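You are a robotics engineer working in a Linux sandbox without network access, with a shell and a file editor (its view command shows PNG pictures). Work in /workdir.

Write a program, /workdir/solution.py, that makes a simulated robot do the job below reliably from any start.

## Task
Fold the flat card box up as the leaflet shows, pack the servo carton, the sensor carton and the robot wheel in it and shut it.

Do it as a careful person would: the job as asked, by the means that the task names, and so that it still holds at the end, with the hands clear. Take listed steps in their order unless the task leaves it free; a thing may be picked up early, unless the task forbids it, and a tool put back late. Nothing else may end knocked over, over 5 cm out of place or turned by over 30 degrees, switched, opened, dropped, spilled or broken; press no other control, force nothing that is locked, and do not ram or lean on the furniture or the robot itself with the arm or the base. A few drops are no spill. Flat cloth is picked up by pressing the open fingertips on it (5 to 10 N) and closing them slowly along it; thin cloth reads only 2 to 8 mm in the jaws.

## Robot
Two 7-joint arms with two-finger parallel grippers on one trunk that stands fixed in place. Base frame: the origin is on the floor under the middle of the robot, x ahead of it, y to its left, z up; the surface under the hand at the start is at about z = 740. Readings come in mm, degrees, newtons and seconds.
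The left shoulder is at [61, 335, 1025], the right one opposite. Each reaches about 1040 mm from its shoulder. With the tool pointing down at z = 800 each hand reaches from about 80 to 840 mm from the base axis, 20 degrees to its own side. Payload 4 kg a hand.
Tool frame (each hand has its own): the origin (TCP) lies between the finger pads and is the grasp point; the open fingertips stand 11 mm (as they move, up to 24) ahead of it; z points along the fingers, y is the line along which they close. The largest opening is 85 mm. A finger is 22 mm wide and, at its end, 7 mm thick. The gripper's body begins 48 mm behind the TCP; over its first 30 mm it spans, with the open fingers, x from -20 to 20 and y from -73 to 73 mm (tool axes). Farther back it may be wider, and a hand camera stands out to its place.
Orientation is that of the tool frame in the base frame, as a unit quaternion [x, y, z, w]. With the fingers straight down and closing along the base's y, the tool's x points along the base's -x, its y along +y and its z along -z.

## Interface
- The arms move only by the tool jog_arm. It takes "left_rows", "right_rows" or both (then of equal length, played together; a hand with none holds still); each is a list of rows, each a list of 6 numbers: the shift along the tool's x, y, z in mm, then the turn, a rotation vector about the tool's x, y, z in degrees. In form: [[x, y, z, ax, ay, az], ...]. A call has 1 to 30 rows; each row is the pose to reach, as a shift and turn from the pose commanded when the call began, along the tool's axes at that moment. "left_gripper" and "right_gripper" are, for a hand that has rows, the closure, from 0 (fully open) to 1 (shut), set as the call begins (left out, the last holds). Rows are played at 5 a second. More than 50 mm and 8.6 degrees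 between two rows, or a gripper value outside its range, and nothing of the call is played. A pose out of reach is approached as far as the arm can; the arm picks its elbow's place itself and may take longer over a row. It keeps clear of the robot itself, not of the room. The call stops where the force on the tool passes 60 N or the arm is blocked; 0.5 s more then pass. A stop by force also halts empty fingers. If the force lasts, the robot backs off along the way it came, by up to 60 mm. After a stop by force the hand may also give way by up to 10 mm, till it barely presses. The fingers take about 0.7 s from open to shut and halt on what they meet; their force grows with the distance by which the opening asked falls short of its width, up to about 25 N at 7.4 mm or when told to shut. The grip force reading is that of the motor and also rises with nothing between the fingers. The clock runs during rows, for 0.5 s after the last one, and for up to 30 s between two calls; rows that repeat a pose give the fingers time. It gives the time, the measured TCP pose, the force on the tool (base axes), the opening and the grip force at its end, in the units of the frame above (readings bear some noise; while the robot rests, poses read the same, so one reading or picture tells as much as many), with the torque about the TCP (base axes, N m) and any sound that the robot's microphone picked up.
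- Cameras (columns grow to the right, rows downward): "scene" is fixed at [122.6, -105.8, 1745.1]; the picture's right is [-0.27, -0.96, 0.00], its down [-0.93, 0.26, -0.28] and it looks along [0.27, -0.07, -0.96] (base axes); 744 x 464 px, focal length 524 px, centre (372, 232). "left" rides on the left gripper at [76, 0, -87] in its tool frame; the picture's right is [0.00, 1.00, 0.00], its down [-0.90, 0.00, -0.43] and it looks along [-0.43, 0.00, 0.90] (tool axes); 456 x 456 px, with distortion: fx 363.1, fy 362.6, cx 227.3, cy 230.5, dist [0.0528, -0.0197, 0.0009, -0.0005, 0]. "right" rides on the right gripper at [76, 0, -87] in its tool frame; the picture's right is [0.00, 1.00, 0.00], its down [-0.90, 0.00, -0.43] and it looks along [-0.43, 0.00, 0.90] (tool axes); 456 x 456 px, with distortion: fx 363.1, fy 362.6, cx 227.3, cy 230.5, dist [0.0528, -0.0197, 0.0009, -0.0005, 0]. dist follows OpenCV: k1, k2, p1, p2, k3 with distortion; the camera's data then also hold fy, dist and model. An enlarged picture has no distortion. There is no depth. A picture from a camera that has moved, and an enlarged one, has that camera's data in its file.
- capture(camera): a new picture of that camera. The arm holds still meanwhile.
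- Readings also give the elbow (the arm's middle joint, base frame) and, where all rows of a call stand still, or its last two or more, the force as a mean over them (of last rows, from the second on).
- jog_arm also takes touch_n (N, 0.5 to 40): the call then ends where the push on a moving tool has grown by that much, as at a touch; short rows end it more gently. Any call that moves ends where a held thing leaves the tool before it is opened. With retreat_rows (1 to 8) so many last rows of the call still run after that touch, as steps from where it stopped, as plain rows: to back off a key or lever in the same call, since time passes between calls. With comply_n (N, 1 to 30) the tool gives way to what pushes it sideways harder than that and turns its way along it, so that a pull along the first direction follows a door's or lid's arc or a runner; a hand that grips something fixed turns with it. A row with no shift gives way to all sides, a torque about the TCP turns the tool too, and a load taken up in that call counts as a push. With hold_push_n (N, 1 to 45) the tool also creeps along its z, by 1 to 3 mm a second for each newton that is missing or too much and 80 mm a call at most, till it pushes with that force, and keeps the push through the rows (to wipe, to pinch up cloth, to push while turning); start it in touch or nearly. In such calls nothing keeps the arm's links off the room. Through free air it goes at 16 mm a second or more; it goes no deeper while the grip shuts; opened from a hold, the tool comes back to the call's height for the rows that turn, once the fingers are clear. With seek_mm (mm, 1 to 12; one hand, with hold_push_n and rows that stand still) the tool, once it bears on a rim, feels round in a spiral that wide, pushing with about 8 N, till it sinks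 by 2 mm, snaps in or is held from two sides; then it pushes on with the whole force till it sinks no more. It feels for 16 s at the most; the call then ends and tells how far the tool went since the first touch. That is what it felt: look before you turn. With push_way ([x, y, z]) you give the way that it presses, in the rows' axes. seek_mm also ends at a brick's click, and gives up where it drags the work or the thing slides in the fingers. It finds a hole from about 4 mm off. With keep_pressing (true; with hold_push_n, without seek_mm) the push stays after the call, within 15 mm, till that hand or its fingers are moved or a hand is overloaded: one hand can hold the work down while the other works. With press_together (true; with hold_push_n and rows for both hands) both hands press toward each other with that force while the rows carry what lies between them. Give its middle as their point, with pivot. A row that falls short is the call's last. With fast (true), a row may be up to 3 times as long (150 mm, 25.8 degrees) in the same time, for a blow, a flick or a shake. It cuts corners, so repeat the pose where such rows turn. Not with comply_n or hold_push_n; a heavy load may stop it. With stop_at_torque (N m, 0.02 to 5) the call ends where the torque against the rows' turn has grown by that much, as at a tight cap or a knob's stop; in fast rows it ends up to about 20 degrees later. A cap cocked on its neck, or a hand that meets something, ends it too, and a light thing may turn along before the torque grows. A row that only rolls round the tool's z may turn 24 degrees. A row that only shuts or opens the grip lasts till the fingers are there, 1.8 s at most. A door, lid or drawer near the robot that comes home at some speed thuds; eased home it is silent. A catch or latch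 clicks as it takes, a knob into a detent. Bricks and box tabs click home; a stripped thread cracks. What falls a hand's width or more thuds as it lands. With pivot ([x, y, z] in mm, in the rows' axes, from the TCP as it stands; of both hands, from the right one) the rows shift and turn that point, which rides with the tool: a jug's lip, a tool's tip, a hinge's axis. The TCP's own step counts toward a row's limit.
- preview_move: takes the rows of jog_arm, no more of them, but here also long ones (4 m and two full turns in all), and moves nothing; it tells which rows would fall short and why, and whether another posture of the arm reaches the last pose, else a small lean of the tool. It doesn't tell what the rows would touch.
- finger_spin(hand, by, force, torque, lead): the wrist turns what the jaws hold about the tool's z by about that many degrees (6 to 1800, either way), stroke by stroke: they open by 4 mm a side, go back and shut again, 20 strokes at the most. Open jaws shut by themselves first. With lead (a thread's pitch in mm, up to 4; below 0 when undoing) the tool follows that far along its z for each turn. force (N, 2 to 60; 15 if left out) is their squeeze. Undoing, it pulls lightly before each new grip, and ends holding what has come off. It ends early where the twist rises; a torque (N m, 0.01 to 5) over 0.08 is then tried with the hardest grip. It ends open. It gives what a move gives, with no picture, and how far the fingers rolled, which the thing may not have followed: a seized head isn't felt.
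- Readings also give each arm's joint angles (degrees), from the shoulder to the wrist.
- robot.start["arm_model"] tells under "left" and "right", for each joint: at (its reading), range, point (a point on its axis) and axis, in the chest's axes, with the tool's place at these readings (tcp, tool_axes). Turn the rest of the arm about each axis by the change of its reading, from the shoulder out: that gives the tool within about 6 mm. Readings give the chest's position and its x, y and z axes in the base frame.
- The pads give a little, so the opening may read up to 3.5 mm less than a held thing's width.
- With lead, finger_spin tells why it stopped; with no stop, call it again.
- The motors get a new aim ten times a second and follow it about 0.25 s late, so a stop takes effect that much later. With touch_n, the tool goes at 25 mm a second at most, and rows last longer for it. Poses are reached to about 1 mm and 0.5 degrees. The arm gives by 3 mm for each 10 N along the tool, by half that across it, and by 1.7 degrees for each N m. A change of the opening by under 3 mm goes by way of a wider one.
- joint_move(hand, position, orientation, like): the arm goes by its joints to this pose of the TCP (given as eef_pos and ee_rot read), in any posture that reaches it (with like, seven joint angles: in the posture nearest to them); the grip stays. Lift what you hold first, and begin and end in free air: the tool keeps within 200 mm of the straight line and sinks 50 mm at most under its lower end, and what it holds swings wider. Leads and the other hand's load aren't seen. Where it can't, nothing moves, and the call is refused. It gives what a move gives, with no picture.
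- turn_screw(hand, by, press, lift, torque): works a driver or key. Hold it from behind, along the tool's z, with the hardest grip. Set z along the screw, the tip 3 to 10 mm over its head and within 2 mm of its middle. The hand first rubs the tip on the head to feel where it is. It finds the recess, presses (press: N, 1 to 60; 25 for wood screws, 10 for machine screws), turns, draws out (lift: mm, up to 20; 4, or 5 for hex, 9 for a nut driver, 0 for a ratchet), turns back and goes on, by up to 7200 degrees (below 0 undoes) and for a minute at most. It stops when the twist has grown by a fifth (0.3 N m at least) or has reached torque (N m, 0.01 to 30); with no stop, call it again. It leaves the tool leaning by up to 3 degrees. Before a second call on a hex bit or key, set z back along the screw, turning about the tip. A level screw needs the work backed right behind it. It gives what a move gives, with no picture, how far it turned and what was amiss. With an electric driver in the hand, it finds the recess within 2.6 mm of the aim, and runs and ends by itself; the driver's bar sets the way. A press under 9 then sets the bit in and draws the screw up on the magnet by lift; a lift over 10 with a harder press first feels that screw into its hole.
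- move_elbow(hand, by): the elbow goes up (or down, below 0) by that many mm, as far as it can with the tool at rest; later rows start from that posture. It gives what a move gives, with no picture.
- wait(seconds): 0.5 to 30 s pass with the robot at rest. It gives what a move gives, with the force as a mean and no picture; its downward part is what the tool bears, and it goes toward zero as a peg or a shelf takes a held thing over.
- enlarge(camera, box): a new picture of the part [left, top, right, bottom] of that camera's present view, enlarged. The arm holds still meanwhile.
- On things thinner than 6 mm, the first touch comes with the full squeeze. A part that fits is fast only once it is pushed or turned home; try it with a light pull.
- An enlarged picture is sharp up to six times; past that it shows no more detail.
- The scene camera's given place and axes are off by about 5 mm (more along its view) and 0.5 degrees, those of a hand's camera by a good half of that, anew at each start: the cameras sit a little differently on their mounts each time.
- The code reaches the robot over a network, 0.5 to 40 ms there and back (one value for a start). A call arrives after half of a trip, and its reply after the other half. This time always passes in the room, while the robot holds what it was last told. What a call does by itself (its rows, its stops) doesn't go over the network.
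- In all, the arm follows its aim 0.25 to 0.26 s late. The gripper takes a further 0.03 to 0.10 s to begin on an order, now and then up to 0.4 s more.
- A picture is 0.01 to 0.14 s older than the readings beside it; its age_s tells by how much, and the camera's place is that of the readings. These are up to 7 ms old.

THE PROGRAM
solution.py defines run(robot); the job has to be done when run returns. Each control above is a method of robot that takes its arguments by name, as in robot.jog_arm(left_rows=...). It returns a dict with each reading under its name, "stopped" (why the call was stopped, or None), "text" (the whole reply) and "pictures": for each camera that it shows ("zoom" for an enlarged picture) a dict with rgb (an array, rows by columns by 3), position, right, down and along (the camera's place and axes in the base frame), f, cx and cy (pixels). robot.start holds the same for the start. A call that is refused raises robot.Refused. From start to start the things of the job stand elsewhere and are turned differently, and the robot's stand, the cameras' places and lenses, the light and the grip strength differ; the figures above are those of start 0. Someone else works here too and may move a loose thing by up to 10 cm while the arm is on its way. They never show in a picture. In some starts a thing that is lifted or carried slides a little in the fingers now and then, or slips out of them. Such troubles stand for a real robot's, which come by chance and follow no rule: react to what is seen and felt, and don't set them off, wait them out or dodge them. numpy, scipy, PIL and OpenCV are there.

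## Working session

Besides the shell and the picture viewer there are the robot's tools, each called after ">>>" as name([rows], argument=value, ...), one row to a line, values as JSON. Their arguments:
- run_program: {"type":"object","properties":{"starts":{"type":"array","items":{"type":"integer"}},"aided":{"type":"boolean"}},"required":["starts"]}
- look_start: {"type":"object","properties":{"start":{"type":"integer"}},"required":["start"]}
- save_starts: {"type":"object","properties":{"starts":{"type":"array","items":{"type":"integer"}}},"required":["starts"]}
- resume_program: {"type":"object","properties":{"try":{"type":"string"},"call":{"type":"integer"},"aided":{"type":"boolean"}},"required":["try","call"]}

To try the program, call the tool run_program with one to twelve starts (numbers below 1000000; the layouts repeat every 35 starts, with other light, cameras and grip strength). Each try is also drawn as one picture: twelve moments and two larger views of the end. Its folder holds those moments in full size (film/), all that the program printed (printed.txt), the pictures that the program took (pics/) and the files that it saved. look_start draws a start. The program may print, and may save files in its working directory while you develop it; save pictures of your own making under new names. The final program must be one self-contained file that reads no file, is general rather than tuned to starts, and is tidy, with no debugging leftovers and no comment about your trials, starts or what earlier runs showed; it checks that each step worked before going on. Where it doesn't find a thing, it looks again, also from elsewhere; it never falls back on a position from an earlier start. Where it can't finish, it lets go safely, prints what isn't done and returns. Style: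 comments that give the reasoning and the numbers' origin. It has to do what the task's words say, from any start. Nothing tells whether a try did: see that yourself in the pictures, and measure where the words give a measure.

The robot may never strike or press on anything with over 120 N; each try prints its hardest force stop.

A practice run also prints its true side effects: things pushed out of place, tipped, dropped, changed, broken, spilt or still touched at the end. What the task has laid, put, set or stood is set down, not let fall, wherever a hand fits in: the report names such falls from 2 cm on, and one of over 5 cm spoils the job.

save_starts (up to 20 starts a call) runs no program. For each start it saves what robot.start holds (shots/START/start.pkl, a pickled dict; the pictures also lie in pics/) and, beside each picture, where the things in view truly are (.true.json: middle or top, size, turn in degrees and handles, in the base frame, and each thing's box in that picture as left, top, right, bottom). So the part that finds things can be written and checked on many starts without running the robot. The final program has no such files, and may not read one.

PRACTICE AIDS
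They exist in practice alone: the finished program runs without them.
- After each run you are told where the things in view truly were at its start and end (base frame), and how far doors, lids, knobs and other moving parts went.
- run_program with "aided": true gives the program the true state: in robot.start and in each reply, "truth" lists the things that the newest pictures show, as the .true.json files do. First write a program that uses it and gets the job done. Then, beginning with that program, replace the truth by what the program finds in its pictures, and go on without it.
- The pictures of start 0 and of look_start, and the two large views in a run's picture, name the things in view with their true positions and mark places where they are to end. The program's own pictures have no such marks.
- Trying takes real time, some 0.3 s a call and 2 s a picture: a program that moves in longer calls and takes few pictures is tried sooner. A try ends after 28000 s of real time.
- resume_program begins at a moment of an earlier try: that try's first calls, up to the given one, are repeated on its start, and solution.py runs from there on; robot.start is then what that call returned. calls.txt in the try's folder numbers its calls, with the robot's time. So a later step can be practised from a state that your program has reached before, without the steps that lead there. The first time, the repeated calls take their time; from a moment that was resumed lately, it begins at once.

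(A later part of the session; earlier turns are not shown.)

>>> run_program(starts=[7001,7003,7004,7005,7007,7008,7009,7010,7011,7012,7013,7014])

```text
start 7001: the program ran to its end; ended at 851 s after 427 calls; force stops 0; side effects: none; picture: runs/057_start7001/film.png
truly, at the start (base frame, mm): flat card box middle [333.0, -264.0, 741.0], turned -166.0 degrees; servo carton middle [401.0, 63.0, 752.0], turned -123.0 degrees; flat card box inside top [333.0, -266.0, 743.0], turned -166.0 degrees; sensor carton middle [308.0, 53.0, 750.0], turned 44.0 degrees; robot wheel middle [562.0, -28.0, 750.0], turned -11.0 degrees; flat card box left back ear middle [474.0, -339.0, 741.0], turned to 0.0 degrees (shut 90.0, open 0.0); flat card box left lid wing middle [490.0, -446.0, 741.0], turned to 0.0 degrees (shut 90.0, open 0.0); flat card box left side middle [447.0, -235.0, 741.0], turned to 0.0 degrees (shut 90.0, open 0.0); box leaflet middle [721.0, -331.0, 873.0], turned -86.0 degrees; flat card box back wall middle [360.0, -369.0, 741.0], turned to -0.0 degrees (shut 90.0, open 0.0); flat card box lid middle [385.0, -469.0, 741.0], turned to 0.0 degrees (shut 90.0, open 0.0); flat card box left front ear middle [420.0, -131.0, 741.0], turned to -0.0 degrees (shut 90.0, open 0.0); flat card box lid flap middle [410.0, -564.0, 741.0], turned to 0.0 degrees (shut 90.0, open 0.0); flat card box front wall middle [306.0, -160.0, 741.0], turned to -0.0 degrees (shut 90.0, open 0.0); flat card box right back ear middle [245.0, -398.0, 741.0], turned to 0.0 degrees (shut 90.0, open 0.0); flat card box right lid wing middle [282.0, -499.0, 741.0], turned to 0.0 degrees (shut 90.0, open 0.0)
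truly, at the end (base frame, mm): flat card box wall top middle [389.0, 85.0, 794.0], turned to 90.5 degrees (shut 90.0, open 0.0); flat card box lid flap middle [389.0, 77.0, 770.0], turned to 86.5 degrees (shut 90.0, open 0.0); flat card box front wall middle [389.0, 88.0, 768.0], turned to 89.5 degrees (shut 90.0, open 0.0); flat card box inner wall middle [389.0, 81.0, 768.0], turned to 88.7 degrees (shut 90.0, open 0.0); flat card box lid middle [388.0, -1.0, 793.0], turned to 93.3 degrees (shut 90.0, open 0.0); flat card box left lid wing middle [473.0, 2.0, 773.0], turned to 95.7 degrees (shut 90.0, open 0.0); flat card box right lid wing middle [304.0, 3.0, 773.0], turned to 95.8 degrees (shut 90.0, open 0.0); flat card box left side middle [480.0, 6.0, 768.0], turned to 89.6 degrees (shut 90.0, open 0.0); flat card box right side middle [297.0, 7.0, 768.0], turned to 90.7 degrees (shut 90.0, open 0.0); flat card box back wall middle [388.0, -76.0, 768.0], turned to 87.7 degrees (shut 90.0, open 0.0); box leaflet middle [721.0, -331.0, 873.0], turned -86.0 degrees
truly, parts that move: flat card box left back ear turns from 90 (shut) to 0 (open) degrees: 0 at the start, -68 to 166.2 on the way, 89.5 at the end; flat card box left lid wing turns from 90 (shut) to 0 (open) degrees: 0 at the start, 0 to 165.3 on the way, 95.7 at the end; flat card box left side turns from 90 (shut) to 0 (open) degrees: 0 at the start, -0.1 to 157.8 on the way, 89.6 at the end; flat card box back wall turns from 90 (shut) to 0 (open) degrees: -0 at the start, -0.9 to 91.3 on the way, 87.7 at the end; flat card box lid turns from 90 (shut) to 0 (open) degrees: 0 at the start, -0.5 to 93.3 on the way, 93.3 at the end; flat card box left front ear turns from 90 (shut) to 0 (open) degrees: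 -0 at the start, -68.1 to 164.1 on the way, 89.6 at the end; flat card box lid flap turns from 90 (shut) to 0 (open) degrees: 0 at the start, 0 to 121.1 on the way, 86.5 at the end; flat card box front wall turns from 90 (shut) to 0 (open) degrees: -0 at the start, -0.1 to 90.5 on the way, 89.5 at the end
The box is folded, packed and shut.

start 7003: the program ran to its end; ended at 787 s after 398 calls; force stops 0; side effects: none; picture: runs/057_start7003/film.png
truly, at the start (base frame, mm): flat card box middle [403.0, -114.0, 742.0], turned -161.0 degrees; flat card box inside top [403.0, -115.0, 743.0], turned -161.0 degrees; sensor carton middle [501.0, 254.0, 750.0], turned -107.0 degrees; robot wheel middle [549.0, 146.0, 750.0], turned -102.0 degrees; flat card box left side middle [514.0, -76.0, 742.0], turned to -0.0 degrees (shut 90.0, open 0.0); flat card box left back ear middle [549.0, -178.0, 742.0], turned to -0.0 degrees (shut 90.0, open 0.0); box leaflet middle [738.0, -193.0, 873.0], turned -88.0 degrees; flat card box back wall middle [437.0, -216.0, 742.0], turned to -0.1 degrees (shut 90.0, open 0.0); flat card box left front ear middle [480.0, 26.0, 742.0], turned to -0.0 degrees (shut 90.0, open 0.0); flat card box left lid wing middle [573.0, -282.0, 741.0], turned to -0.0 degrees (shut 90.0, open 0.0); flat card box lid middle [470.0, -314.0, 741.0], turned to 0.1 degrees (shut 90.0, open 0.0); flat card box front wall middle [368.0, -11.0, 742.0], turned to 0.0 degrees (shut 90.0, open 0.0); flat card box wall top middle [358.0, 17.0, 742.0], turned to -0.0 degrees (shut 90.0, open 0.0); flat card box right side middle [291.0, -152.0, 742.0], turned to -0.0 degrees (shut 90.0, open 0.0); flat card box right back ear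 middle [325.0, -253.0, 742.0], turned to -0.0 degrees (shut 90.0, open 0.0); flat card box inner wall middle [349.0, 45.0, 742.0], turned to 0.0 degrees (shut 90.0, open 0.0)
truly, at the end (base frame, mm): flat card box wall top middle [403.0, 93.0, 794.0], turned to 90.8 degrees (shut 90.0, open 0.0); flat card box lid flap middle [403.0, 85.0, 770.0], turned to 86.5 degrees (shut 90.0, open 0.0); flat card box front wall middle [403.0, 96.0, 768.0], turned to 89.5 degrees (shut 90.0, open 0.0); flat card box inner wall middle [403.0, 89.0, 768.0], turned to 88.5 degrees (shut 90.0, open 0.0); flat card box lid middle [403.0, 7.0, 793.0], turned to 93.3 degrees (shut 90.0, open 0.0); flat card box right lid wing middle [318.0, 10.0, 773.0], turned to 96.4 degrees (shut 90.0, open 0.0); flat card box left lid wing middle [488.0, 11.0, 773.0], turned to 95.1 degrees (shut 90.0, open 0.0); flat card box right side middle [312.0, 14.0, 768.0], turned to 90.7 degrees (shut 90.0, open 0.0); flat card box left side middle [495.0, 15.0, 768.0], turned to 89.6 degrees (shut 90.0, open 0.0); flat card box back wall middle [403.0, -68.0, 768.0], turned to 87.7 degrees (shut 90.0, open 0.0); box leaflet middle [738.0, -193.0, 873.0], turned -88.0 degrees; black plug middle [359.0, -545.0, 746.0], turned -90.0 degrees; green plug middle [467.0, -550.0, 746.0], turned -90.0 degrees; red plug middle [413.0, -585.0, 746.0], turned -90.0 degrees; blue plug middle [521.0, -575.0, 746.0], turned -90.0 degrees
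truly, parts that move: flat card box left side turns from 90 (shut) to 0 (open) degrees: -0 at the start, -0 to 157.4 on the way, 89.6 at the end; flat card box left back ear turns from 90 (shut) to 0 (open) degrees: -0 at the start, -66.3 to 163.3 on the way, 89.5 at the end; flat card box back wall turns from 90 (shut) to 0 (open) degrees: -0.1 at the start, -1 to 91.3 on the way, 87.7 at the end; flat card box left front ear turns from 90 (shut) to 0 (open) degrees: -0 at the start, -66.4 to 162.6 on the way, 89.6 at the end; flat card box left lid wing turns from 90 (shut) to 0 (open) degrees: -0 at the start, -0 to 164.2 on the way, 95.1 at the end; flat card box lid turns from 90 (shut) to 0 (open) degrees: 0.1 at the start, -0.4 to 93.3 on the way, 93.3 at the end; flat card box front wall turns from 90 (shut) to 0 (open) degrees: 0 at the start, -0.1 to 90.5 on the way, 89.5 at the end; flat card box wall top turns from 90 (shut) to 0 (open) degrees: -0 at the start, -0.2 to 98.3 on the way, 90.8 at the end
The box is folded, packed and shut.

start 7004: the program ran to its end; ended at 862 s after 429 calls; force stops 0; side effects: none; picture: runs/057_start7004/film.png
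truly, at the start (base frame, mm): flat card box middle [425.0, -212.0, 742.0], turned 151.0 degrees; servo carton middle [398.0, 156.0, 752.0], turned 65.0 degrees; flat card box inside top [424.0, -213.0, 743.0], turned 151.0 degrees; sensor carton middle [482.0, 205.0, 750.0], turned -173.0 degrees; robot wheel middle [510.0, 81.0, 750.0], turned 114.0 degrees; flat card box left side middle [529.0, -269.0, 742.0], turned to -0.0 degrees (shut 90.0, open 0.0); flat card box left back ear middle [477.0, -363.0, 742.0], turned to -0.0 degrees (shut 90.0, open 0.0); flat card box back wall middle [373.0, -307.0, 742.0], turned to -0.1 degrees (shut 90.0, open 0.0); flat card box left front ear middle [580.0, -174.0, 742.0], turned to -0.0 degrees (shut 90.0, open 0.0); flat card box front wall middle [477.0, -117.0, 742.0], turned to 0.0 degrees (shut 90.0, open 0.0); box leaflet middle [746.0, -185.0, 873.0], turned -100.0 degrees; flat card box wall top middle [492.0, -91.0, 742.0], turned to -0.0 degrees (shut 90.0, open 0.0); flat card box right side middle [322.0, -155.0, 742.0], turned to -0.0 degrees (shut 90.0, open 0.0); flat card box left lid wing middle [416.0, -452.0, 741.0], turned to -0.0 degrees (shut 90.0, open 0.0); flat card box lid middle [323.0, -397.0, 741.0], turned to 0.1 degrees (shut 90.0, open 0.0); flat card box inner wall middle [506.0, -65.0, 742.0], turned to 0.0 degrees (shut 90.0, open 0.0)
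truly, at the end (base frame, mm): flat card box middle [414.0, 6.0, 741.0], turned 179.0 degrees; flat card box wall top middle [415.0, 84.0, 794.0], turned to 90.7 degrees (shut 90.0, open 0.0); flat card box front wall middle [415.0, 88.0, 768.0], turned to 89.5 degrees (shut 90.0, open 0.0); flat card box inner wall middle [415.0, 81.0, 768.0], turned to 88.5 degrees (shut 90.0, open 0.0); flat card box lid middle [413.0, 1.0, 791.0], turned to 92.8 degrees (shut 90.0, open 0.0); flat card box lid flap middle [415.0, 77.0, 766.0], turned to 87.3 degrees (shut 90.0, open 0.0); flat card box left lid wing middle [498.0, 1.0, 771.0], turned to 95.7 degrees (shut 90.0, open 0.0); flat card box right lid wing middle [329.0, 5.0, 771.0], turned to 96.2 degrees (shut 90.0, open 0.0); flat card box left side middle [505.0, 4.0, 768.0], turned to 89.5 degrees (shut 90.0, open 0.0); flat card box right side middle [322.0, 8.0, 768.0], turned to 90.8 degrees (shut 90.0, open 0.0); flat card box back wall middle [412.0, -76.0, 768.0], turned to 89.7 degrees (shut 90.0, open 0.0); box leaflet middle [746.0, -185.0, 873.0], turned -100.0 degrees; black plug middle [359.0, -595.0, 746.0], turned -90.0 degrees
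truly, parts that move: flat card box left side turns from 90 (shut) to 0 (open) degrees: -0 at the start, -0 to 156.8 on the way, 89.5 at the end; flat card box left back ear turns from 90 (shut) to 0 (open) degrees: -0 at the start, -64.6 to 163 on the way, 89.6 at the end; flat card box back wall turns from 90 (shut) to 0 (open) degrees: -0.1 at the start, -0.7 to 91.3 on the way, 89.7 at the end; flat card box left front ear turns from 90 (shut) to 0 (open) degrees: -0 at the start, -64.6 to 163.5 on the way, 89.6 at the end; flat card box front wall turns from 90 (shut) to 0 (open) degrees: 0 at the start, -0.1 to 90.5 on the way, 89.5 at the end; flat card box wall top turns from 90 (shut) to 0 (open) degrees: -0 at the start, -0.3 to 98.5 on the way, 90.7 at the end; flat card box right side turns from 90 (shut) to 0 (open) degrees: -0 at the start, -0 to 159 on the way, 90.8 at the end; flat card box left lid wing turns from 90 (shut) to 0 (open) degrees: -0 at the start, -0 to 165.2 on the way, 95.7 at the end
The box is folded, packed and shut.

start 7005: the program ran to its end; ended at 375 s after 197 calls; force stops 0; side effects: none; picture: runs/057_start7005/film.png
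truly, at the start (base frame, mm): flat card box middle [447.0, -262.0, 742.0], turned -14.0 degrees; servo carton middle [321.0, 111.0, 752.0], turned 34.0 degrees; flat card box inside top [448.0, -261.0, 743.0], turned -14.0 degrees; sensor carton middle [409.0, 95.0, 750.0], turned 11.0 degrees; robot wheel middle [548.0, 188.0, 750.0], turned 25.0 degrees; flat card box right side middle [562.0, -290.0, 742.0], turned to -0.0 degrees (shut 90.0, open 0.0); flat card box back wall middle [473.0, -157.0, 742.0], turned to -0.1 degrees (shut 90.0, open 0.0); flat card box right back ear middle [587.0, -185.0, 742.0], turned to -0.0 degrees (shut 90.0, open 0.0); flat card box front wall middle [422.0, -368.0, 742.0], turned to 0.0 degrees (shut 90.0, open 0.0); flat card box left side middle [332.0, -235.0, 742.0], turned to -0.0 degrees (shut 90.0, open 0.0); flat card box right front ear middle [537.0, -395.0, 742.0], turned to -0.0 degrees (shut 90.0, open 0.0); flat card box wall top middle [415.0, -397.0, 742.0], turned to -0.0 degrees (shut 90.0, open 0.0); flat card box lid flap middle [520.0, 39.0, 741.0], turned to -0.0 degrees (shut 90.0, open 0.0); flat card box left back ear middle [358.0, -130.0, 742.0], turned to -0.0 degrees (shut 90.0, open 0.0); flat card box lid middle [497.0, -57.0, 741.0], turned to 0.1 degrees (shut 90.0, open 0.0); flat card box inner wall middle [408.0, -425.0, 742.0], turned to 0.0 degrees (shut 90.0, open 0.0)
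truly, at the end (base frame, mm): flat card box middle [447.0, -262.0, 742.0], turned -14.0 degrees; servo carton middle [715.0, 186.0, 752.0], turned 60.0 degrees; flat card box inside top [448.0, -261.0, 743.0], turned -14.0 degrees; sensor carton middle [629.0, 190.0, 750.0], turned 60.0 degrees; robot wheel middle [548.0, 188.0, 750.0], turned 25.0 degrees; flat card box left lid wing middle [393.0, -29.0, 741.0], turned to -0.0 degrees (shut 90.0, open 0.0); flat card box lid flap middle [520.0, 39.0, 741.0], turned to -0.0 degrees (shut 90.0, open 0.0); flat card box lid middle [497.0, -57.0, 741.0], turned to 0.1 degrees (shut 90.0, open 0.0); flat card box left back ear middle [358.0, -130.0, 742.0], turned to -0.0 degrees (shut 90.0, open 0.0); flat card box front wall middle [422.0, -368.0, 742.0], turned to 0.0 degrees (shut 90.0, open 0.0); flat card box wall top middle [415.0, -397.0, 742.0], turned to -0.0 degrees (shut 90.0, open 0.0); flat card box inner wall middle [408.0, -425.0, 742.0], turned to 0.0 degrees (shut 90.0, open 0.0); flat card box right front ear middle [537.0, -395.0, 742.0], turned to -0.0 degrees (shut 90.0, open 0.0); flat card box back wall middle [473.0, -157.0, 742.0], turned to -0.1 degrees (shut 90.0, open 0.0); flat card box right side middle [562.0, -290.0, 742.0], turned to -0.0 degrees (shut 90.0, open 0.0); flat card box left front ear middle [307.0, -339.0, 742.0], turned to -0.0 degrees (shut 90.0, open 0.0)
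truly, parts that move: flat card box right side turns from 90 (shut) to 0 (open) degrees: -0 at the start, -0 to -0 on the way, -0 at the end; flat card box back wall turns from 90 (shut) to 0 (open) degrees: -0.1 at the start, -0.1 to -0.1 on the way, -0.1 at the end; flat card box right back ear turns from 90 (shut) to 0 (open) degrees: -0 at the start, -0 to -0 on the way, -0 at the end; flat card box front wall turns from 90 (shut) to 0 (open) degrees: 0 at the start, 0 to 0 on the way, 0 at the end; flat card box left side turns from 90 (shut) to 0 (open) degrees: -0 at the start, -0 to -0 on the way, -0 at the end; flat card box right front ear turns from 90 (shut) to 0 (open) degrees: -0 at the start, -0 to -0 on the way, -0 at the end; flat card box wall top turns from 90 (shut) to 0 (open) degrees: -0 at the start, -0 to -0 on the way, -0 at the end; flat card box lid flap turns from 90 (shut) to 0 (open) degrees: -0 at the start, -0 to -0 on the way, -0 at the end
Trying to place the blank: the robot wheel is not where it was seen.
Trying to place the blank: the robot wheel is not where it was seen.
Trying to place the blank: the robot wheel is not where it was seen.
Trying to place the blank: the robot wheel is not where it was seen.
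Trying to place the blank: the robot wheel is not where it was seen.
Not done: place the blank; fold the sides up; fold the ears in; square the sides; roll the front wall over; lock the inner wall; raise the back wall; fold the wings in; fold the flap in; set the tray on its floor; pack the parts; shut the lid.

start 7007: the program ran to its end; ended at 820 s after 427 calls; force stops 0; side effects: none; picture: runs/057_start7007/film.png
truly, at the start (base frame, mm): flat card box middle [489.0, -164.0, 741.0], turned 154.0 degrees; servo carton middle [381.0, 183.0, 752.0], turned -163.0 degrees; flat card box inside top [488.0, -166.0, 743.0], turned 154.0 degrees; sensor carton middle [677.0, 137.0, 750.0], turned 51.0 degrees; robot wheel middle [493.0, 116.0, 750.0], turned -60.0 degrees; flat card box back wall middle [442.0, -262.0, 741.0], turned to -0.0 degrees (shut 90.0, open 0.0); flat card box left back ear middle [548.0, -313.0, 741.0], turned to 0.0 degrees (shut 90.0, open 0.0); flat card box left side middle [595.0, -216.0, 741.0], turned to 0.0 degrees (shut 90.0, open 0.0); flat card box lid middle [396.0, -354.0, 741.0], turned to -0.0 degrees (shut 90.0, open 0.0); flat card box right back ear middle [336.0, -209.0, 741.0], turned to 0.0 degrees (shut 90.0, open 0.0); flat card box left lid wing middle [492.0, -404.0, 741.0], turned to 0.0 degrees (shut 90.0, open 0.0); flat card box right side middle [383.0, -112.0, 741.0], turned to 0.0 degrees (shut 90.0, open 0.0); flat card box right front ear middle [430.0, -16.0, 741.0], turned to -0.0 degrees (shut 90.0, open 0.0); flat card box front wall middle [537.0, -67.0, 741.0], turned to -0.0 degrees (shut 90.0, open 0.0); flat card box right lid wing middle [298.0, -310.0, 741.0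], turned to 0.0 degrees (shut 90.0, open 0.0); flat card box left front ear middle [642.0, -119.0, 741.0], turned to -0.0 degrees (shut 90.0, open 0.0)
truly, at the end (base frame, mm): flat card box middle [400.0, 13.0, 741.0], turned 180.0 degrees; flat card box wall top middle [401.0, 91.0, 794.0], turned to 92.3 degrees (shut 90.0, open 0.0); flat card box lid flap middle [401.0, 83.0, 770.0], turned to 86.5 degrees (shut 90.0, open 0.0); flat card box front wall middle [401.0, 95.0, 768.0], turned to 89.5 degrees (shut 90.0, open 0.0); flat card box lid middle [400.0, 6.0, 793.0], turned to 93.3 degrees (shut 90.0, open 0.0); flat card box inner wall middle [401.0, 88.0, 768.0], turned to 87.0 degrees (shut 90.0, open 0.0); flat card box right lid wing middle [315.0, 9.0, 773.0], turned to 95.2 degrees (shut 90.0, open 0.0); flat card box left lid wing middle [485.0, 8.0, 773.0], turned to 96.0 degrees (shut 90.0, open 0.0); flat card box right side middle [309.0, 14.0, 768.0], turned to 90.7 degrees (shut 90.0, open 0.0); flat card box left side middle [492.0, 12.0, 768.0], turned to 89.6 degrees (shut 90.0, open 0.0); flat card box back wall middle [400.0, -70.0, 768.0], turned to 87.7 degrees (shut 90.0, open 0.0); box leaflet middle [797.0, -151.0, 873.0], turned -83.0 degrees
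truly, parts that move: flat card box back wall turns from 90 (shut) to 0 (open) degrees: -0 at the start, -1.1 to 91.3 on the way, 87.7 at the end; flat card box left back ear turns from 90 (shut) to 0 (open) degrees: 0 at the start, -67.8 to 164.5 on the way, 89.5 at the end; flat card box left side turns from 90 (shut) to 0 (open) degrees: 0 at the start, 0 to 157.8 on the way, 89.6 at the end; flat card box lid turns from 90 (shut) to 0 (open) degrees: -0 at the start, -0.4 to 93.3 on the way, 93.3 at the end; flat card box right back ear turns from 90 (shut) to 0 (open) degrees: 0 at the start, -71.8 to 163.7 on the way, 89.5 at the end; flat card box left lid wing turns from 90 (shut) to 0 (open) degrees: 0 at the start, 0 to 165.8 on the way, 96 at the end; flat card box right side turns from 90 (shut) to 0 (open) degrees: 0 at the start, 0 to 159 on the way, 90.7 at the end; flat card box right front ear turns from 90 (shut) to 0 (open) degrees: -0 at the start, -71.9 to 164 on the way, 89.6 at the end
Trying to place the blank: the fingers missed the robot wheel.
The box is folded, packed and shut.

start 7008: the program ran to its end; ended at 856 s after 429 calls; force stops 0; side effects: none; picture: runs/057_start7008/film.png
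truly, at the start (base frame, mm): flat card box middle [405.0, -168.0, 741.0], turned 160.0 degrees; servo carton middle [399.0, 176.0, 752.0], turned -120.0 degrees; flat card box inside top [404.0, -170.0, 743.0], turned 160.0 degrees; sensor carton middle [502.0, 178.0, 750.0], turned -75.0 degrees; robot wheel middle [316.0, 85.0, 750.0], turned -15.0 degrees; flat card box left back ear middle [479.0, -309.0, 741.0], turned to 0.0 degrees (shut 90.0, open 0.0); flat card box left side middle [516.0, -208.0, 741.0], turned to 0.0 degrees (shut 90.0, open 0.0); flat card box left lid wing middle [433.0, -406.0, 741.0], turned to 0.0 degrees (shut 90.0, open 0.0); flat card box back wall middle [368.0, -270.0, 741.0], turned to -0.0 degrees (shut 90.0, open 0.0); flat card box left front ear middle [552.0, -107.0, 741.0], turned to -0.0 degrees (shut 90.0, open 0.0); box leaflet middle [720.0, -66.0, 873.0], turned -91.0 degrees; flat card box lid middle [333.0, -367.0, 741.0], turned to 0.0 degrees (shut 90.0, open 0.0); flat card box front wall middle [441.0, -66.0, 741.0], turned to -0.0 degrees (shut 90.0, open 0.0); flat card box inner wall middle [461.0, -10.0, 741.0], turned to -0.0 degrees (shut 90.0, open 0.0); flat card box wall top middle [451.0, -38.0, 741.0], turned to -0.0 degrees (shut 90.0, open 0.0); flat card box lid flap middle [300.0, -460.0, 741.0], turned to 0.0 degrees (shut 90.0, open 0.0)
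truly, at the end (base frame, mm): flat card box wall top middle [397.0, 86.0, 794.0], turned to 92.1 degrees (shut 90.0, open 0.0); flat card box lid flap middle [396.0, 77.0, 771.0], turned to 87.0 degrees (shut 90.0, open 0.0); flat card box front wall middle [397.0, 89.0, 768.0], turned to 89.5 degrees (shut 90.0, open 0.0); flat card box lid middle [395.0, 0.0, 794.0], turned to 92.8 degrees (shut 90.0, open 0.0); flat card box inner wall middle [396.0, 82.0, 768.0], turned to 87.1 degrees (shut 90.0, open 0.0); flat card box right lid wing middle [310.0, 5.0, 773.0], turned to 96.0 degrees (shut 90.0, open 0.0); flat card box left lid wing middle [480.0, 2.0, 773.0], turned to 96.1 degrees (shut 90.0, open 0.0); flat card box right side middle [304.0, 9.0, 768.0], turned to 90.8 degrees (shut 90.0, open 0.0); flat card box left side middle [487.0, 6.0, 768.0], turned to 89.6 degrees (shut 90.0, open 0.0); flat card box back wall middle [394.0, -75.0, 768.0], turned to 87.7 degrees (shut 90.0, open 0.0); box leaflet middle [720.0, -66.0, 873.0], turned -91.0 degrees
truly, parts that move: flat card box left back ear turns from 90 (shut) to 0 (open) degrees: 0 at the start, -66 to 164.9 on the way, 89.5 at the end; flat card box left side turns from 90 (shut) to 0 (open) degrees: 0 at the start, 0 to 157.3 on the way, 89.6 at the end; flat card box left lid wing turns from 90 (shut) to 0 (open) degrees: 0 at the start, 0 to 165.9 on the way, 96.1 at the end; flat card box back wall turns from 90 (shut) to 0 (open) degrees: -0 at the start, -1 to 91 on the way, 87.7 at the end; flat card box left front ear turns from 90 (shut) to 0 (open) degrees: -0 at the start, -66 to 162.7 on the way, 89.6 at the end; flat card box lid turns from 90 (shut) to 0 (open) degrees: 0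 at the start, -0.5 to 92.8 on the way, 92.8 at the end; flat card box front wall turns from 90 (shut) to 0 (open) degrees: -0 at the start, -0.1 to 90.5 on the way, 89.5 at the end; flat card box inner wall turns from 90 (shut) to 0 (open) degrees: -0 at the start, -0 to 110 on the way, 87.1 at the end
The box is folded, packed and shut.

start 7009: the program ran to its end; ended at 839 s after 428 calls; force stops 0; side effects: none; picture: runs/057_start7009/film.png
truly, at the start (base frame, mm): flat card box middle [516.0, -115.0, 742.0], turned 140.0 degrees; servo carton middle [552.0, 131.0, 752.0], turned -9.0 degrees; flat card box inside top [515.0, -116.0, 743.0], turned 140.0 degrees; sensor carton middle [690.0, 95.0, 750.0], turned 177.0 degrees; robot wheel middle [421.0, 105.0, 750.0], turned -21.0 degrees; flat card box back wall middle [447.0, -198.0, 742.0], turned to -0.1 degrees (shut 90.0, open 0.0); flat card box left back ear middle [539.0, -273.0, 742.0], turned to -0.0 degrees (shut 90.0, open 0.0); flat card box left lid wing middle [463.0, -349.0, 741.0], turned to -0.0 degrees (shut 90.0, open 0.0); flat card box lid middle [382.0, -278.0, 741.0], turned to 0.1 degrees (shut 90.0, open 0.0); flat card box left side middle [607.0, -190.0, 742.0], turned to -0.0 degrees (shut 90.0, open 0.0); flat card box right back ear middle [357.0, -123.0, 742.0], turned to -0.0 degrees (shut 90.0, open 0.0); flat card box right front ear middle [494.0, 43.0, 742.0], turned to -0.0 degrees (shut 90.0, open 0.0); flat card box right lid wing middle [297.0, -212.0, 741.0], turned to 0.0 degrees (shut 90.0, open 0.0); flat card box lid flap middle [319.0, -354.0, 741.0], turned to -0.0 degrees (shut 90.0, open 0.0); flat card box right side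 middle [425.0, -40.0, 742.0], turned to -0.0 degrees (shut 90.0, open 0.0); flat card box front wall middle [585.0, -31.0, 742.0], turned to 0.0 degrees (shut 90.0, open 0.0)
truly, at the end (base frame, mm): flat card box middle [444.0, -10.0, 741.0], turned 179.0 degrees; flat card box wall top middle [445.0, 68.0, 795.0], turned to 89.5 degrees (shut 90.0, open 0.0); flat card box front wall middle [446.0, 72.0, 768.0], turned to 89.5 degrees (shut 90.0, open 0.0); flat card box inner wall middle [445.0, 64.0, 768.0], turned to 89.7 degrees (shut 90.0, open 0.0); flat card box lid middle [444.0, -15.0, 791.0], turned to 92.7 degrees (shut 90.0, open 0.0); flat card box lid flap middle [445.0, 61.0, 766.0], turned to 87.5 degrees (shut 90.0, open 0.0); flat card box right lid wing middle [359.0, -12.0, 771.0], turned to 96.3 degrees (shut 90.0, open 0.0); flat card box left lid wing middle [529.0, -14.0, 771.0], turned to 96.6 degrees (shut 90.0, open 0.0); flat card box right side middle [353.0, -9.0, 768.0], turned to 90.8 degrees (shut 90.0, open 0.0); flat card box left side middle [536.0, -12.0, 768.0], turned to 89.5 degrees (shut 90.0, open 0.0); flat card box back wall middle [443.0, -92.0, 768.0], turned to 89.8 degrees (shut 90.0, open 0.0)
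truly, parts that move: flat card box back wall turns from 90 (shut) to 0 (open) degrees: -0.1 at the start, -0.9 to 91.2 on the way, 89.8 at the end; flat card box left back ear turns from 90 (shut) to 0 (open) degrees: -0 at the start, -62.9 to 163.9 on the way, 89.6 at the end; flat card box left lid wing turns from 90 (shut) to 0 (open) degrees: -0 at the start, -0.1 to 166.8 on the way, 96.6 at the end; flat card box lid turns from 90 (shut) to 0 (open) degrees: 0.1 at the start, -0.4 to 92.7 on the way, 92.7 at the end; flat card box left side turns from 90 (shut) to 0 (open) degrees: -0 at the start, -0 to 156.3 on the way, 89.5 at the end; flat card box right back ear turns from 90 (shut) to 0 (open) degrees: -0 at the start, -72.4 to 163.7 on the way, 90 at the end; flat card box right front ear turns from 90 (shut) to 0 (open) degrees: -0 at the start, -72.4 to 163.1 on the way, 89.6 at the end; flat card box right lid wing turns from 90 (shut) to 0 (open) degrees: 0 at the start, -0.7 to 166.5 on the way, 96.3 at the end
The box is folded, packed and shut.

start 7010: the program ran to its end; ended at 858 s after 447 calls; force stops 0; side effects: none; picture: runs/057_start7010/film.png
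truly, at the start (base frame, mm): flat card box middle [328.0, -124.0, 741.0], turned 179.0 degrees; servo carton middle [391.0, 182.0, 752.0], turned 35.0 degrees; flat card box inside top [328.0, -125.0, 743.0], turned 179.0 degrees; sensor carton middle [552.0, -3.0, 750.0], turned 104.0 degrees; robot wheel middle [482.0, 86.0, 750.0], turned -23.0 degrees; flat card box left back ear middle [444.0, -234.0, 741.0], turned to 0.0 degrees (shut 90.0, open 0.0); flat card box left side middle [446.0, -126.0, 741.0], turned to 0.0 degrees (shut 90.0, open 0.0); box leaflet middle [704.0, -106.0, 873.0], turned -90.0 degrees; flat card box left lid wing middle [431.0, -340.0, 741.0], turned to 0.0 degrees (shut 90.0, open 0.0); flat card box back wall middle [326.0, -232.0, 741.0], turned to -0.0 degrees (shut 90.0, open 0.0); flat card box left front ear middle [448.0, -19.0, 741.0], turned to -0.0 degrees (shut 90.0, open 0.0); flat card box lid middle [324.0, -335.0, 741.0], turned to 0.0 degrees (shut 90.0, open 0.0); flat card box inner wall middle [332.0, 44.0, 741.0], turned to -0.0 degrees (shut 90.0, open 0.0); flat card box wall top middle [331.0, 15.0, 741.0], turned to -0.0 degrees (shut 90.0, open 0.0); flat card box front wall middle [330.0, -15.0, 741.0], turned to -0.0 degrees (shut 90.0, open 0.0); flat card box lid flap middle [322.0, -433.0, 741.0], turned to 0.0 degrees (shut 90.0, open 0.0)
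truly, at the end (base frame, mm): flat card box wall top middle [374.0, 93.0, 794.0], turned to 93.0 degrees (shut 90.0, open 0.0); flat card box front wall middle [374.0, 96.0, 768.0], turned to 89.5 degrees (shut 90.0, open 0.0); flat card box inner wall middle [374.0, 89.0, 768.0], turned to 86.3 degrees (shut 90.0, open 0.0); flat card box lid middle [373.0, 8.0, 791.0], turned to 94.0 degrees (shut 90.0, open 0.0); flat card box lid flap middle [374.0, 85.0, 766.0], turned to 85.9 degrees (shut 90.0, open 0.0); flat card box right lid wing middle [289.0, 11.0, 771.0], turned to 96.5 degrees (shut 90.0, open 0.0); flat card box left lid wing middle [458.0, 9.0, 771.0], turned to 96.6 degrees (shut 90.0, open 0.0); flat card box right side middle [282.0, 15.0, 768.0], turned to 90.8 degrees (shut 90.0, open 0.0); flat card box left side middle [465.0, 13.0, 768.0], turned to 89.6 degrees (shut 90.0, open 0.0); flat card box back wall middle [372.0, -68.0, 768.0], turned to 88.5 degrees (shut 90.0, open 0.0); box leaflet middle [704.0, -106.0, 873.0], turned -90.0 degrees
truly, parts that move: flat card box left back ear turns from 90 (shut) to 0 (open) degrees: 0 at the start, -68.2 to 166.7 on the way, 89.5 at the end; flat card box left side turns from 90 (shut) to 0 (open) degrees: 0 at the start, 0 to 157.9 on the way, 89.6 at the end; flat card box left lid wing turns from 90 (shut) to 0 (open) degrees: 0 at the start, 0 to 166.7 on the way, 96.6 at the end; flat card box back wall turns from 90 (shut) to 0 (open) degrees: -0 at the start, -0.8 to 91.2 on the way, 88.5 at the end; flat card box left front ear turns from 90 (shut) to 0 (open) degrees: -0 at the start, -68.3 to 163.7 on the way, 89.6 at the end; flat card box lid turns from 90 (shut) to 0 (open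) degrees: 0 at the start, -0.4 to 94 on the way, 94 at the end; flat card box inner wall turns from 90 (shut) to 0 (open) degrees: -0 at the start, -0 to 109.1 on the way, 86.3 at the end; flat card box wall top turns from 90 (shut) to 0 (open) degrees: -0 at the start, -0.2 to 98.5 on the way, 93 at the end
Trying to place the blank: the fingers missed the servo carton.
Trying to place the blank: stopped in row 14 (left hand): the held thing left the tool; the commanded pose is now the measured one.
The box is folded, packed and shut.

start 7011: the program ran to its end; ended at 812 s after 415 calls; force stops 0; side effects: none; picture: runs/057_start7011/film.png
truly, at the start (base frame, mm): flat card box middle [394.0, -170.0, 741.0], turned -155.0 degrees; servo carton middle [484.0, 100.0, 752.0], turned 70.0 degrees; flat card box inside top [395.0, -171.0, 743.0], turned -155.0 degrees; sensor carton middle [304.0, 54.0, 750.0], turned -63.0 degrees; robot wheel middle [665.0, 27.0, 750.0], turned -16.0 degrees; flat card box back wall middle [439.0, -268.0, 741.0], turned to -0.0 degrees (shut 90.0, open 0.0); flat card box left back ear middle [546.0, -218.0, 741.0], turned to 0.0 degrees (shut 90.0, open 0.0); flat card box lid middle [482.0, -362.0, 741.0], turned to 0.0 degrees (shut 90.0, open 0.0); flat card box left lid wing middle [581.0, -320.0, 741.0], turned to 0.0 degrees (shut 90.0, open 0.0); flat card box right back ear middle [332.0, -317.0, 741.0], turned to 0.0 degrees (shut 90.0, open 0.0); flat card box left side middle [502.0, -120.0, 741.0], turned to 0.0 degrees (shut 90.0, open 0.0); flat card box right lid wing middle [386.0, -410.0, 741.0], turned to 0.0 degrees (shut 90.0, open 0.0); box leaflet middle [751.0, -270.0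, 873.0], turned -93.0 degrees; flat card box lid flap middle [523.0, -451.0, 741.0], turned to 0.0 degrees (shut 90.0, open 0.0); flat card box right side middle [287.0, -219.0, 741.0], turned to 0.0 degrees (shut 90.0, open 0.0); flat card box left front ear middle [457.0, -23.0, 741.0], turned to -0.0 degrees (shut 90.0, open 0.0)
truly, at the end (base frame, mm): flat card box middle [405.0, -16.0, 741.0], turned -179.0 degrees; flat card box wall top middle [403.0, 62.0, 795.0], turned to 90.3 degrees (shut 90.0, open 0.0); flat card box front wall middle [403.0, 65.0, 768.0], turned to 89.5 degrees (shut 90.0, open 0.0); flat card box inner wall middle [403.0, 58.0, 768.0], turned to 89.0 degrees (shut 90.0, open 0.0); flat card box lid middle [405.0, -22.0, 791.0], turned to 92.6 degrees (shut 90.0, open 0.0); flat card box lid flap middle [403.0, 55.0, 766.0], turned to 87.5 degrees (shut 90.0, open 0.0); flat card box left lid wing middle [490.0, -17.0, 771.0], turned to 96.7 degrees (shut 90.0, open 0.0); flat card box right lid wing middle [320.0, -21.0, 771.0], turned to 96.1 degrees (shut 90.0, open 0.0); flat card box left side middle [497.0, -14.0, 768.0], turned to 89.5 degrees (shut 90.0, open 0.0); flat card box right side middle [314.0, -19.0, 768.0], turned to 90.8 degrees (shut 90.0, open 0.0); flat card box back wall middle [407.0, -98.0, 768.0], turned to 89.7 degrees (shut 90.0, open 0.0); box leaflet middle [751.0, -270.0, 873.0], turned -93.0 degrees
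truly, parts that move: flat card box back wall turns from 90 (shut) to 0 (open) degrees: -0 at the start, -0.9 to 91.2 on the way, 89.7 at the end; flat card box left back ear turns from 90 (shut) to 0 (open) degrees: 0 at the start, -61.9 to 165.9 on the way, 89.6 at the end; flat card box lid turns from 90 (shut) to 0 (open) degrees: 0 at the start, -0.4 to 92.6 on the way, 92.6 at the end; flat card box left lid wing turns from 90 (shut) to 0 (open) degrees: 0 at the start, 0 to 166.9 on the way, 96.7 at the end; flat card box right back ear turns from 90 (shut) to 0 (open) degrees: 0 at the start, -72.3 to 165.1 on the way, 90 at the end; flat card box left side turns from 90 (shut) to 0 (open) degrees: 0 at the start, 0 to 156 on the way, 89.5 at the end; flat card box right lid wing turns from 90 (shut) to 0 (open) degrees: 0 at the start, 0 to 166.4 on the way, 96.1 at the end; flat card box lid flap turns from 90 (shut) to 0 (open) degrees: 0 at the start, -0.1 to 120.1 on the way, 87.5 at the end
The box is folded, packed and shut.

start 7012: the program ran to its end; ended at 815 s after 426 calls; force stops 0; side effects: none; picture: runs/057_start7012/film.png
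truly, at the start (base frame, mm): flat card box middle [436.0, -72.0, 741.0], turned -180.0 degrees; servo carton middle [451.0, 217.0, 752.0], turned 99.0 degrees; flat card box inside top [436.0, -73.0, 743.0], turned -180.0 degrees; sensor carton middle [334.0, 239.0, 750.0], turned -63.0 degrees; robot wheel middle [493.0, 301.0, 750.0], turned -176.0 degrees; flat card box right side middle [318.0, -73.0, 741.0], turned to 0.0 degrees (shut 90.0, open 0.0); flat card box right front ear middle [317.0, 35.0, 741.0], turned to -0.0 degrees (shut 90.0, open 0.0); flat card box front wall middle [435.0, 37.0, 741.0], turned to -0.0 degrees (shut 90.0, open 0.0); flat card box wall top middle [435.0, 66.0, 741.0], turned to -0.0 degrees (shut 90.0, open 0.0); flat card box right back ear middle [319.0, -180.0, 741.0], turned to 0.0 degrees (shut 90.0, open 0.0); flat card box back wall middle [437.0, -180.0, 741.0], turned to -0.0 degrees (shut 90.0, open 0.0); flat card box inner wall middle [434.0, 96.0, 741.0], turned to -0.0 degrees (shut 90.0, open 0.0); flat card box left side middle [554.0, -71.0, 741.0], turned to 0.0 degrees (shut 90.0, open 0.0); flat card box left front ear middle [553.0, 37.0, 741.0], turned to -0.0 degrees (shut 90.0, open 0.0); flat card box left back ear middle [555.0, -178.0, 741.0], turned to 0.0 degrees (shut 90.0, open 0.0); flat card box right lid wing middle [330.0, -287.0, 741.0], turned to 0.0 degrees (shut 90.0, open 0.0)
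truly, at the end (base frame, mm): flat card box wall top middle [350.0, 91.0, 795.0], turned to 88.3 degrees (shut 90.0, open 0.0); flat card box lid flap middle [350.0, 83.0, 772.0], turned to 87.2 degrees (shut 90.0, open 0.0); flat card box lid middle [351.0, 6.0, 794.0], turned to 92.5 degrees (shut 90.0, open 0.0); flat card box front wall middle [350.0, 94.0, 768.0], turned to 89.5 degrees (shut 90.0, open 0.0); flat card box inner wall middle [350.0, 87.0, 769.0], turned to 90.9 degrees (shut 90.0, open 0.0); flat card box left lid wing middle [436.0, 9.0, 774.0], turned to 95.5 degrees (shut 90.0, open 0.0); flat card box right lid wing middle [266.0, 8.0, 774.0], turned to 96.0 degrees (shut 90.0, open 0.0); flat card box left side middle [442.0, 13.0, 768.0], turned to 89.5 degrees (shut 90.0, open 0.0); flat card box right side middle [259.0, 12.0, 768.0], turned to 90.7 degrees (shut 90.0, open 0.0); flat card box back wall middle [351.0, -70.0, 768.0], turned to 87.6 degrees (shut 90.0, open 0.0); box leaflet middle [728.0, -202.0, 873.0], turned -103.0 degrees; black plug middle [359.0, -545.0, 746.0], turned -90.0 degrees
truly, parts that move: flat card box right side turns from 90 (shut) to 0 (open) degrees: 0 at the start, -0.1 to 159.5 on the way, 90.7 at the end; flat card box right front ear turns from 90 (shut) to 0 (open) degrees: -0 at the start, -73.6 to 164.3 on the way, 89.6 at the end; flat card box front wall turns from 90 (shut) to 0 (open) degrees: -0 at the start, -0.1 to 90.5 on the way, 89.5 at the end; flat card box wall top turns from 90 (shut) to 0 (open) degrees: -0 at the start, -0.3 to 98.4 on the way, 88.3 at the end; flat card box right back ear turns from 90 (shut) to 0 (open) degrees: 0 at the start, -73.6 to 162.8 on the way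, 89.5 at the end; flat card box back wall turns from 90 (shut) to 0 (open) degrees: -0 at the start, -1 to 91.2 on the way, 87.6 at the end; flat card box inner wall turns from 90 (shut) to 0 (open) degrees: -0 at the start, -0 to 110.4 on the way, 90.9 at the end; flat card box left side turns from 90 (shut) to 0 (open) degrees: 0 at the start, 0 to 157.6 on the way, 89.5 at the end
Trying to place the blank: the fingers missed the servo carton.
The box is folded, packed and shut.

start 7013: the program ran to its end; ended at 909 s after 463 calls; force stops 0; side effects: none; picture: runs/057_start7013/film.png
truly, at the start (base frame, mm): flat card box middle [454.0, -193.0, 741.0], turned 159.0 degrees; servo carton middle [411.0, 142.0, 752.0], turned 23.0 degrees; flat card box inside top [453.0, -195.0, 743.0], turned 159.0 degrees; sensor carton middle [520.0, 80.0, 750.0], turned 150.0 degrees; robot wheel middle [635.0, 13.0, 750.0], turned -75.0 degrees; flat card box back wall middle [416.0, -294.0, 741.0], turned to -0.0 degrees (shut 90.0, open 0.0); flat card box left side middle [565.0, -235.0, 741.0], turned to 0.0 degrees (shut 90.0, open 0.0); flat card box left back ear middle [527.0, -335.0, 741.0], turned to 0.0 degrees (shut 90.0, open 0.0); flat card box front wall middle [492.0, -92.0, 741.0], turned to -0.0 degrees (shut 90.0, open 0.0); flat card box left front ear middle [602.0, -134.0, 741.0], turned to -0.0 degrees (shut 90.0, open 0.0); flat card box inner wall middle [513.0, -36.0, 741.0], turned to -0.0 degrees (shut 90.0, open 0.0); flat card box right side middle [343.0, -151.0, 741.0], turned to 0.0 degrees (shut 90.0, open 0.0); flat card box lid middle [380.0, -391.0, 741.0], turned to -0.0 degrees (shut 90.0, open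 0.0); flat card box right back ear middle [306.0, -252.0, 741.0], turned to 0.0 degrees (shut 90.0, open 0.0); flat card box left lid wing middle [479.0, -432.0, 741.0], turned to 0.0 degrees (shut 90.0, open 0.0); flat card box wall top middle [503.0, -64.0, 741.0], turned to -0.0 degrees (shut 90.0, open 0.0)
truly, at the end (base frame, mm): flat card box wall top middle [397.0, 88.0, 794.0], turned to 92.8 degrees (shut 90.0, open 0.0); flat card box front wall middle [397.0, 92.0, 768.0], turned to 89.5 degrees (shut 90.0, open 0.0); flat card box lid flap middle [397.0, 80.0, 769.0], turned to 86.1 degrees (shut 90.0, open 0.0); flat card box inner wall middle [397.0, 85.0, 768.0], turned to 86.4 degrees (shut 90.0, open 0.0); flat card box lid middle [397.0, 3.0, 793.0], turned to 93.6 degrees (shut 90.0, open 0.0); flat card box left lid wing middle [482.0, 5.0, 772.0], turned to 96.1 degrees (shut 90.0, open 0.0); flat card box right lid wing middle [312.0, 6.0, 772.0], turned to 96.1 degrees (shut 90.0, open 0.0); flat card box left side middle [488.0, 10.0, 768.0], turned to 89.6 degrees (shut 90.0, open 0.0); flat card box right side middle [306.0, 10.0, 768.0], turned to 90.7 degrees (shut 90.0, open 0.0); flat card box back wall middle [397.0, -73.0, 768.0], turned to 87.7 degrees (shut 90.0, open 0.0)
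truly, parts that move: flat card box back wall turns from 90 (shut) to 0 (open) degrees: -0 at the start, -0.9 to 91.2 on the way, 87.7 at the end; flat card box left side turns from 90 (shut) to 0 (open) degrees: 0 at the start, 0 to 157.3 on the way, 89.6 at the end; flat card box left back ear turns from 90 (shut) to 0 (open) degrees: 0 at the start, -66.2 to 166 on the way, 89.5 at the end; flat card box front wall turns from 90 (shut) to 0 (open) degrees: -0 at the start, -0.1 to 90.5 on the way, 89.5 at the end; flat card box left front ear turns from 90 (shut) to 0 (open) degrees: -0 at the start, -66.2 to 162.7 on the way, 89.6 at the end; flat card box inner wall turns from 90 (shut) to 0 (open) degrees: -0 at the start, -0 to 109.3 on the way, 86.4 at the end; flat card box right side turns from 90 (shut) to 0 (open) degrees: 0 at the start, -0.1 to 158.9 on the way, 90.7 at the end; flat card box lid turns from 90 (shut) to 0 (open) degrees: -0 at the start, -0.4 to 93.6 on the way, 93.6 at the end
Trying to pack the parts: stopped in row 7 (left hand): the held thing left the tool; the commanded pose is now the measured one.
Trying to pack the parts: stopped in row 13 (left hand): the held thing left the tool; the commanded pose is now the measured one.
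The box is folded, packed and shut.

start 7014: the program ran to its end; ended at 849 s after 429 calls; force stops 0; side effects: none; picture: runs/057_start7014/film.png
truly, at the start (base frame, mm): flat card box middle [378.0, -155.0, 742.0], turned -165.0 degrees; servo carton middle [352.0, 195.0, 752.0], turned 21.0 degrees; flat card box inside top [378.0, -157.0, 743.0], turned -165.0 degrees; sensor carton middle [402.0, 100.0, 750.0], turned -82.0 degrees; robot wheel middle [544.0, 116.0, 750.0], turned -45.0 degrees; flat card box left back ear middle [520.0, -228.0, 742.0], turned to -0.0 degrees (shut 90.0, open 0.0); box leaflet middle [708.0, -274.0, 873.0], turned -92.0 degrees; flat card box left side middle [492.0, -124.0, 742.0], turned to -0.0 degrees (shut 90.0, open 0.0); flat card box back wall middle [406.0, -260.0, 742.0], turned to -0.1 degrees (shut 90.0, open 0.0); flat card box left lid wing middle [538.0, -334.0, 741.0], turned to -0.0 degrees (shut 90.0, open 0.0); flat card box lid middle [433.0, -359.0, 741.0], turned to 0.1 degrees (shut 90.0, open 0.0); flat card box left front ear middle [464.0, -20.0, 742.0], turned to -0.0 degrees (shut 90.0, open 0.0); flat card box right back ear middle [292.0, -290.0, 742.0], turned to -0.0 degrees (shut 90.0, open 0.0); flat card box front wall middle [350.0, -51.0, 742.0], turned to 0.0 degrees (shut 90.0, open 0.0); flat card box right side middle [264.0, -186.0, 742.0], turned to -0.0 degrees (shut 90.0, open 0.0); flat card box lid flap middle [459.0, -454.0, 741.0], turned to -0.0 degrees (shut 90.0, open 0.0)
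truly, at the end (base frame, mm): flat card box wall top middle [395.0, 87.0, 795.0], turned to 89.1 degrees (shut 90.0, open 0.0); flat card box lid flap middle [395.0, 79.0, 771.0], turned to 86.9 degrees (shut 90.0, open 0.0); flat card box front wall middle [395.0, 91.0, 768.0], turned to 89.5 degrees (shut 90.0, open 0.0); flat card box lid middle [396.0, 2.0, 794.0], turned to 92.9 degrees (shut 90.0, open 0.0); flat card box inner wall middle [395.0, 84.0, 769.0], turned to 90.2 degrees (shut 90.0, open 0.0); flat card box right lid wing middle [311.0, 4.0, 773.0], turned to 96.5 degrees (shut 90.0, open 0.0); flat card box left lid wing middle [480.0, 6.0, 773.0], turned to 95.9 degrees (shut 90.0, open 0.0); flat card box right side middle [304.0, 8.0, 768.0], turned to 90.8 degrees (shut 90.0, open 0.0); flat card box left side middle [487.0, 10.0, 768.0], turned to 89.5 degrees (shut 90.0, open 0.0); flat card box back wall middle [396.0, -74.0, 768.0], turned to 87.7 degrees (shut 90.0, open 0.0); box leaflet middle [708.0, -274.0, 873.0], turned -92.0 degrees
truly, parts that move: flat card box left back ear turns from 90 (shut) to 0 (open) degrees: -0 at the start, -66.2 to 164.2 on the way, 89.5 at the end; flat card box left side turns from 90 (shut) to 0 (open) degrees: -0 at the start, -0 to 157.3 on the way, 89.5 at the end; flat card box back wall turns from 90 (shut) to 0 (open) degrees: -0.1 at the start, -1 to 91.2 on the way, 87.7 at the end; flat card box left lid wing turns from 90 (shut) to 0 (open) degrees: -0 at the start, -0 to 165.6 on the way, 95.9 at the end; flat card box lid turns from 90 (shut) to 0 (open) degrees: 0.1 at the start, -0.4 to 92.9 on the way, 92.9 at the end; flat card box left front ear turns from 90 (shut) to 0 (open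) degrees: -0 at the start, -66.3 to 162.5 on the way, 89.6 at the end; flat card box right back ear turns from 90 (shut) to 0 (open) degrees: -0 at the start, -73.1 to 165.3 on the way, 89.5 at the end; flat card box front wall turns from 90 (shut) to 0 (open) degrees: 0 at the start, -0.1 to 90.5 on the way, 89.5 at the end
The box is folded, packed and shut.
```

```bash
cd /workdir; cmp solution.py w/final_v1.py && echo same; ls runs/057_start7005/pics/*.png | xargs -n1 basename | tr '\n' ' '
```

```text
same
000_left.png 000_right.png 000_scene.png 003_right.png 007_left.png 011_right.png 015_left.png 021_left.png 033_left.png 040_left.png 052_left.png 059_left.png 064_left.png 070_left.png 075_left.png 081_left.png 086_left.png 089_left.png 096_left.png 101_left.png 107_left.png 112_left.png 118_left.png 122_left.png 126_left.png 133_left.png 137_left.png 143_left.png 147_left.png 153_left.png 158_left.png 161_left.png 168_left.png 172_left.png 178_left.png 182_left.png 188_left.png 192_left.png 195_left.png 202_left.png 206_left.png 212_left.png 216_left.png 222_left.png 226_left.png 229_left.png 
```

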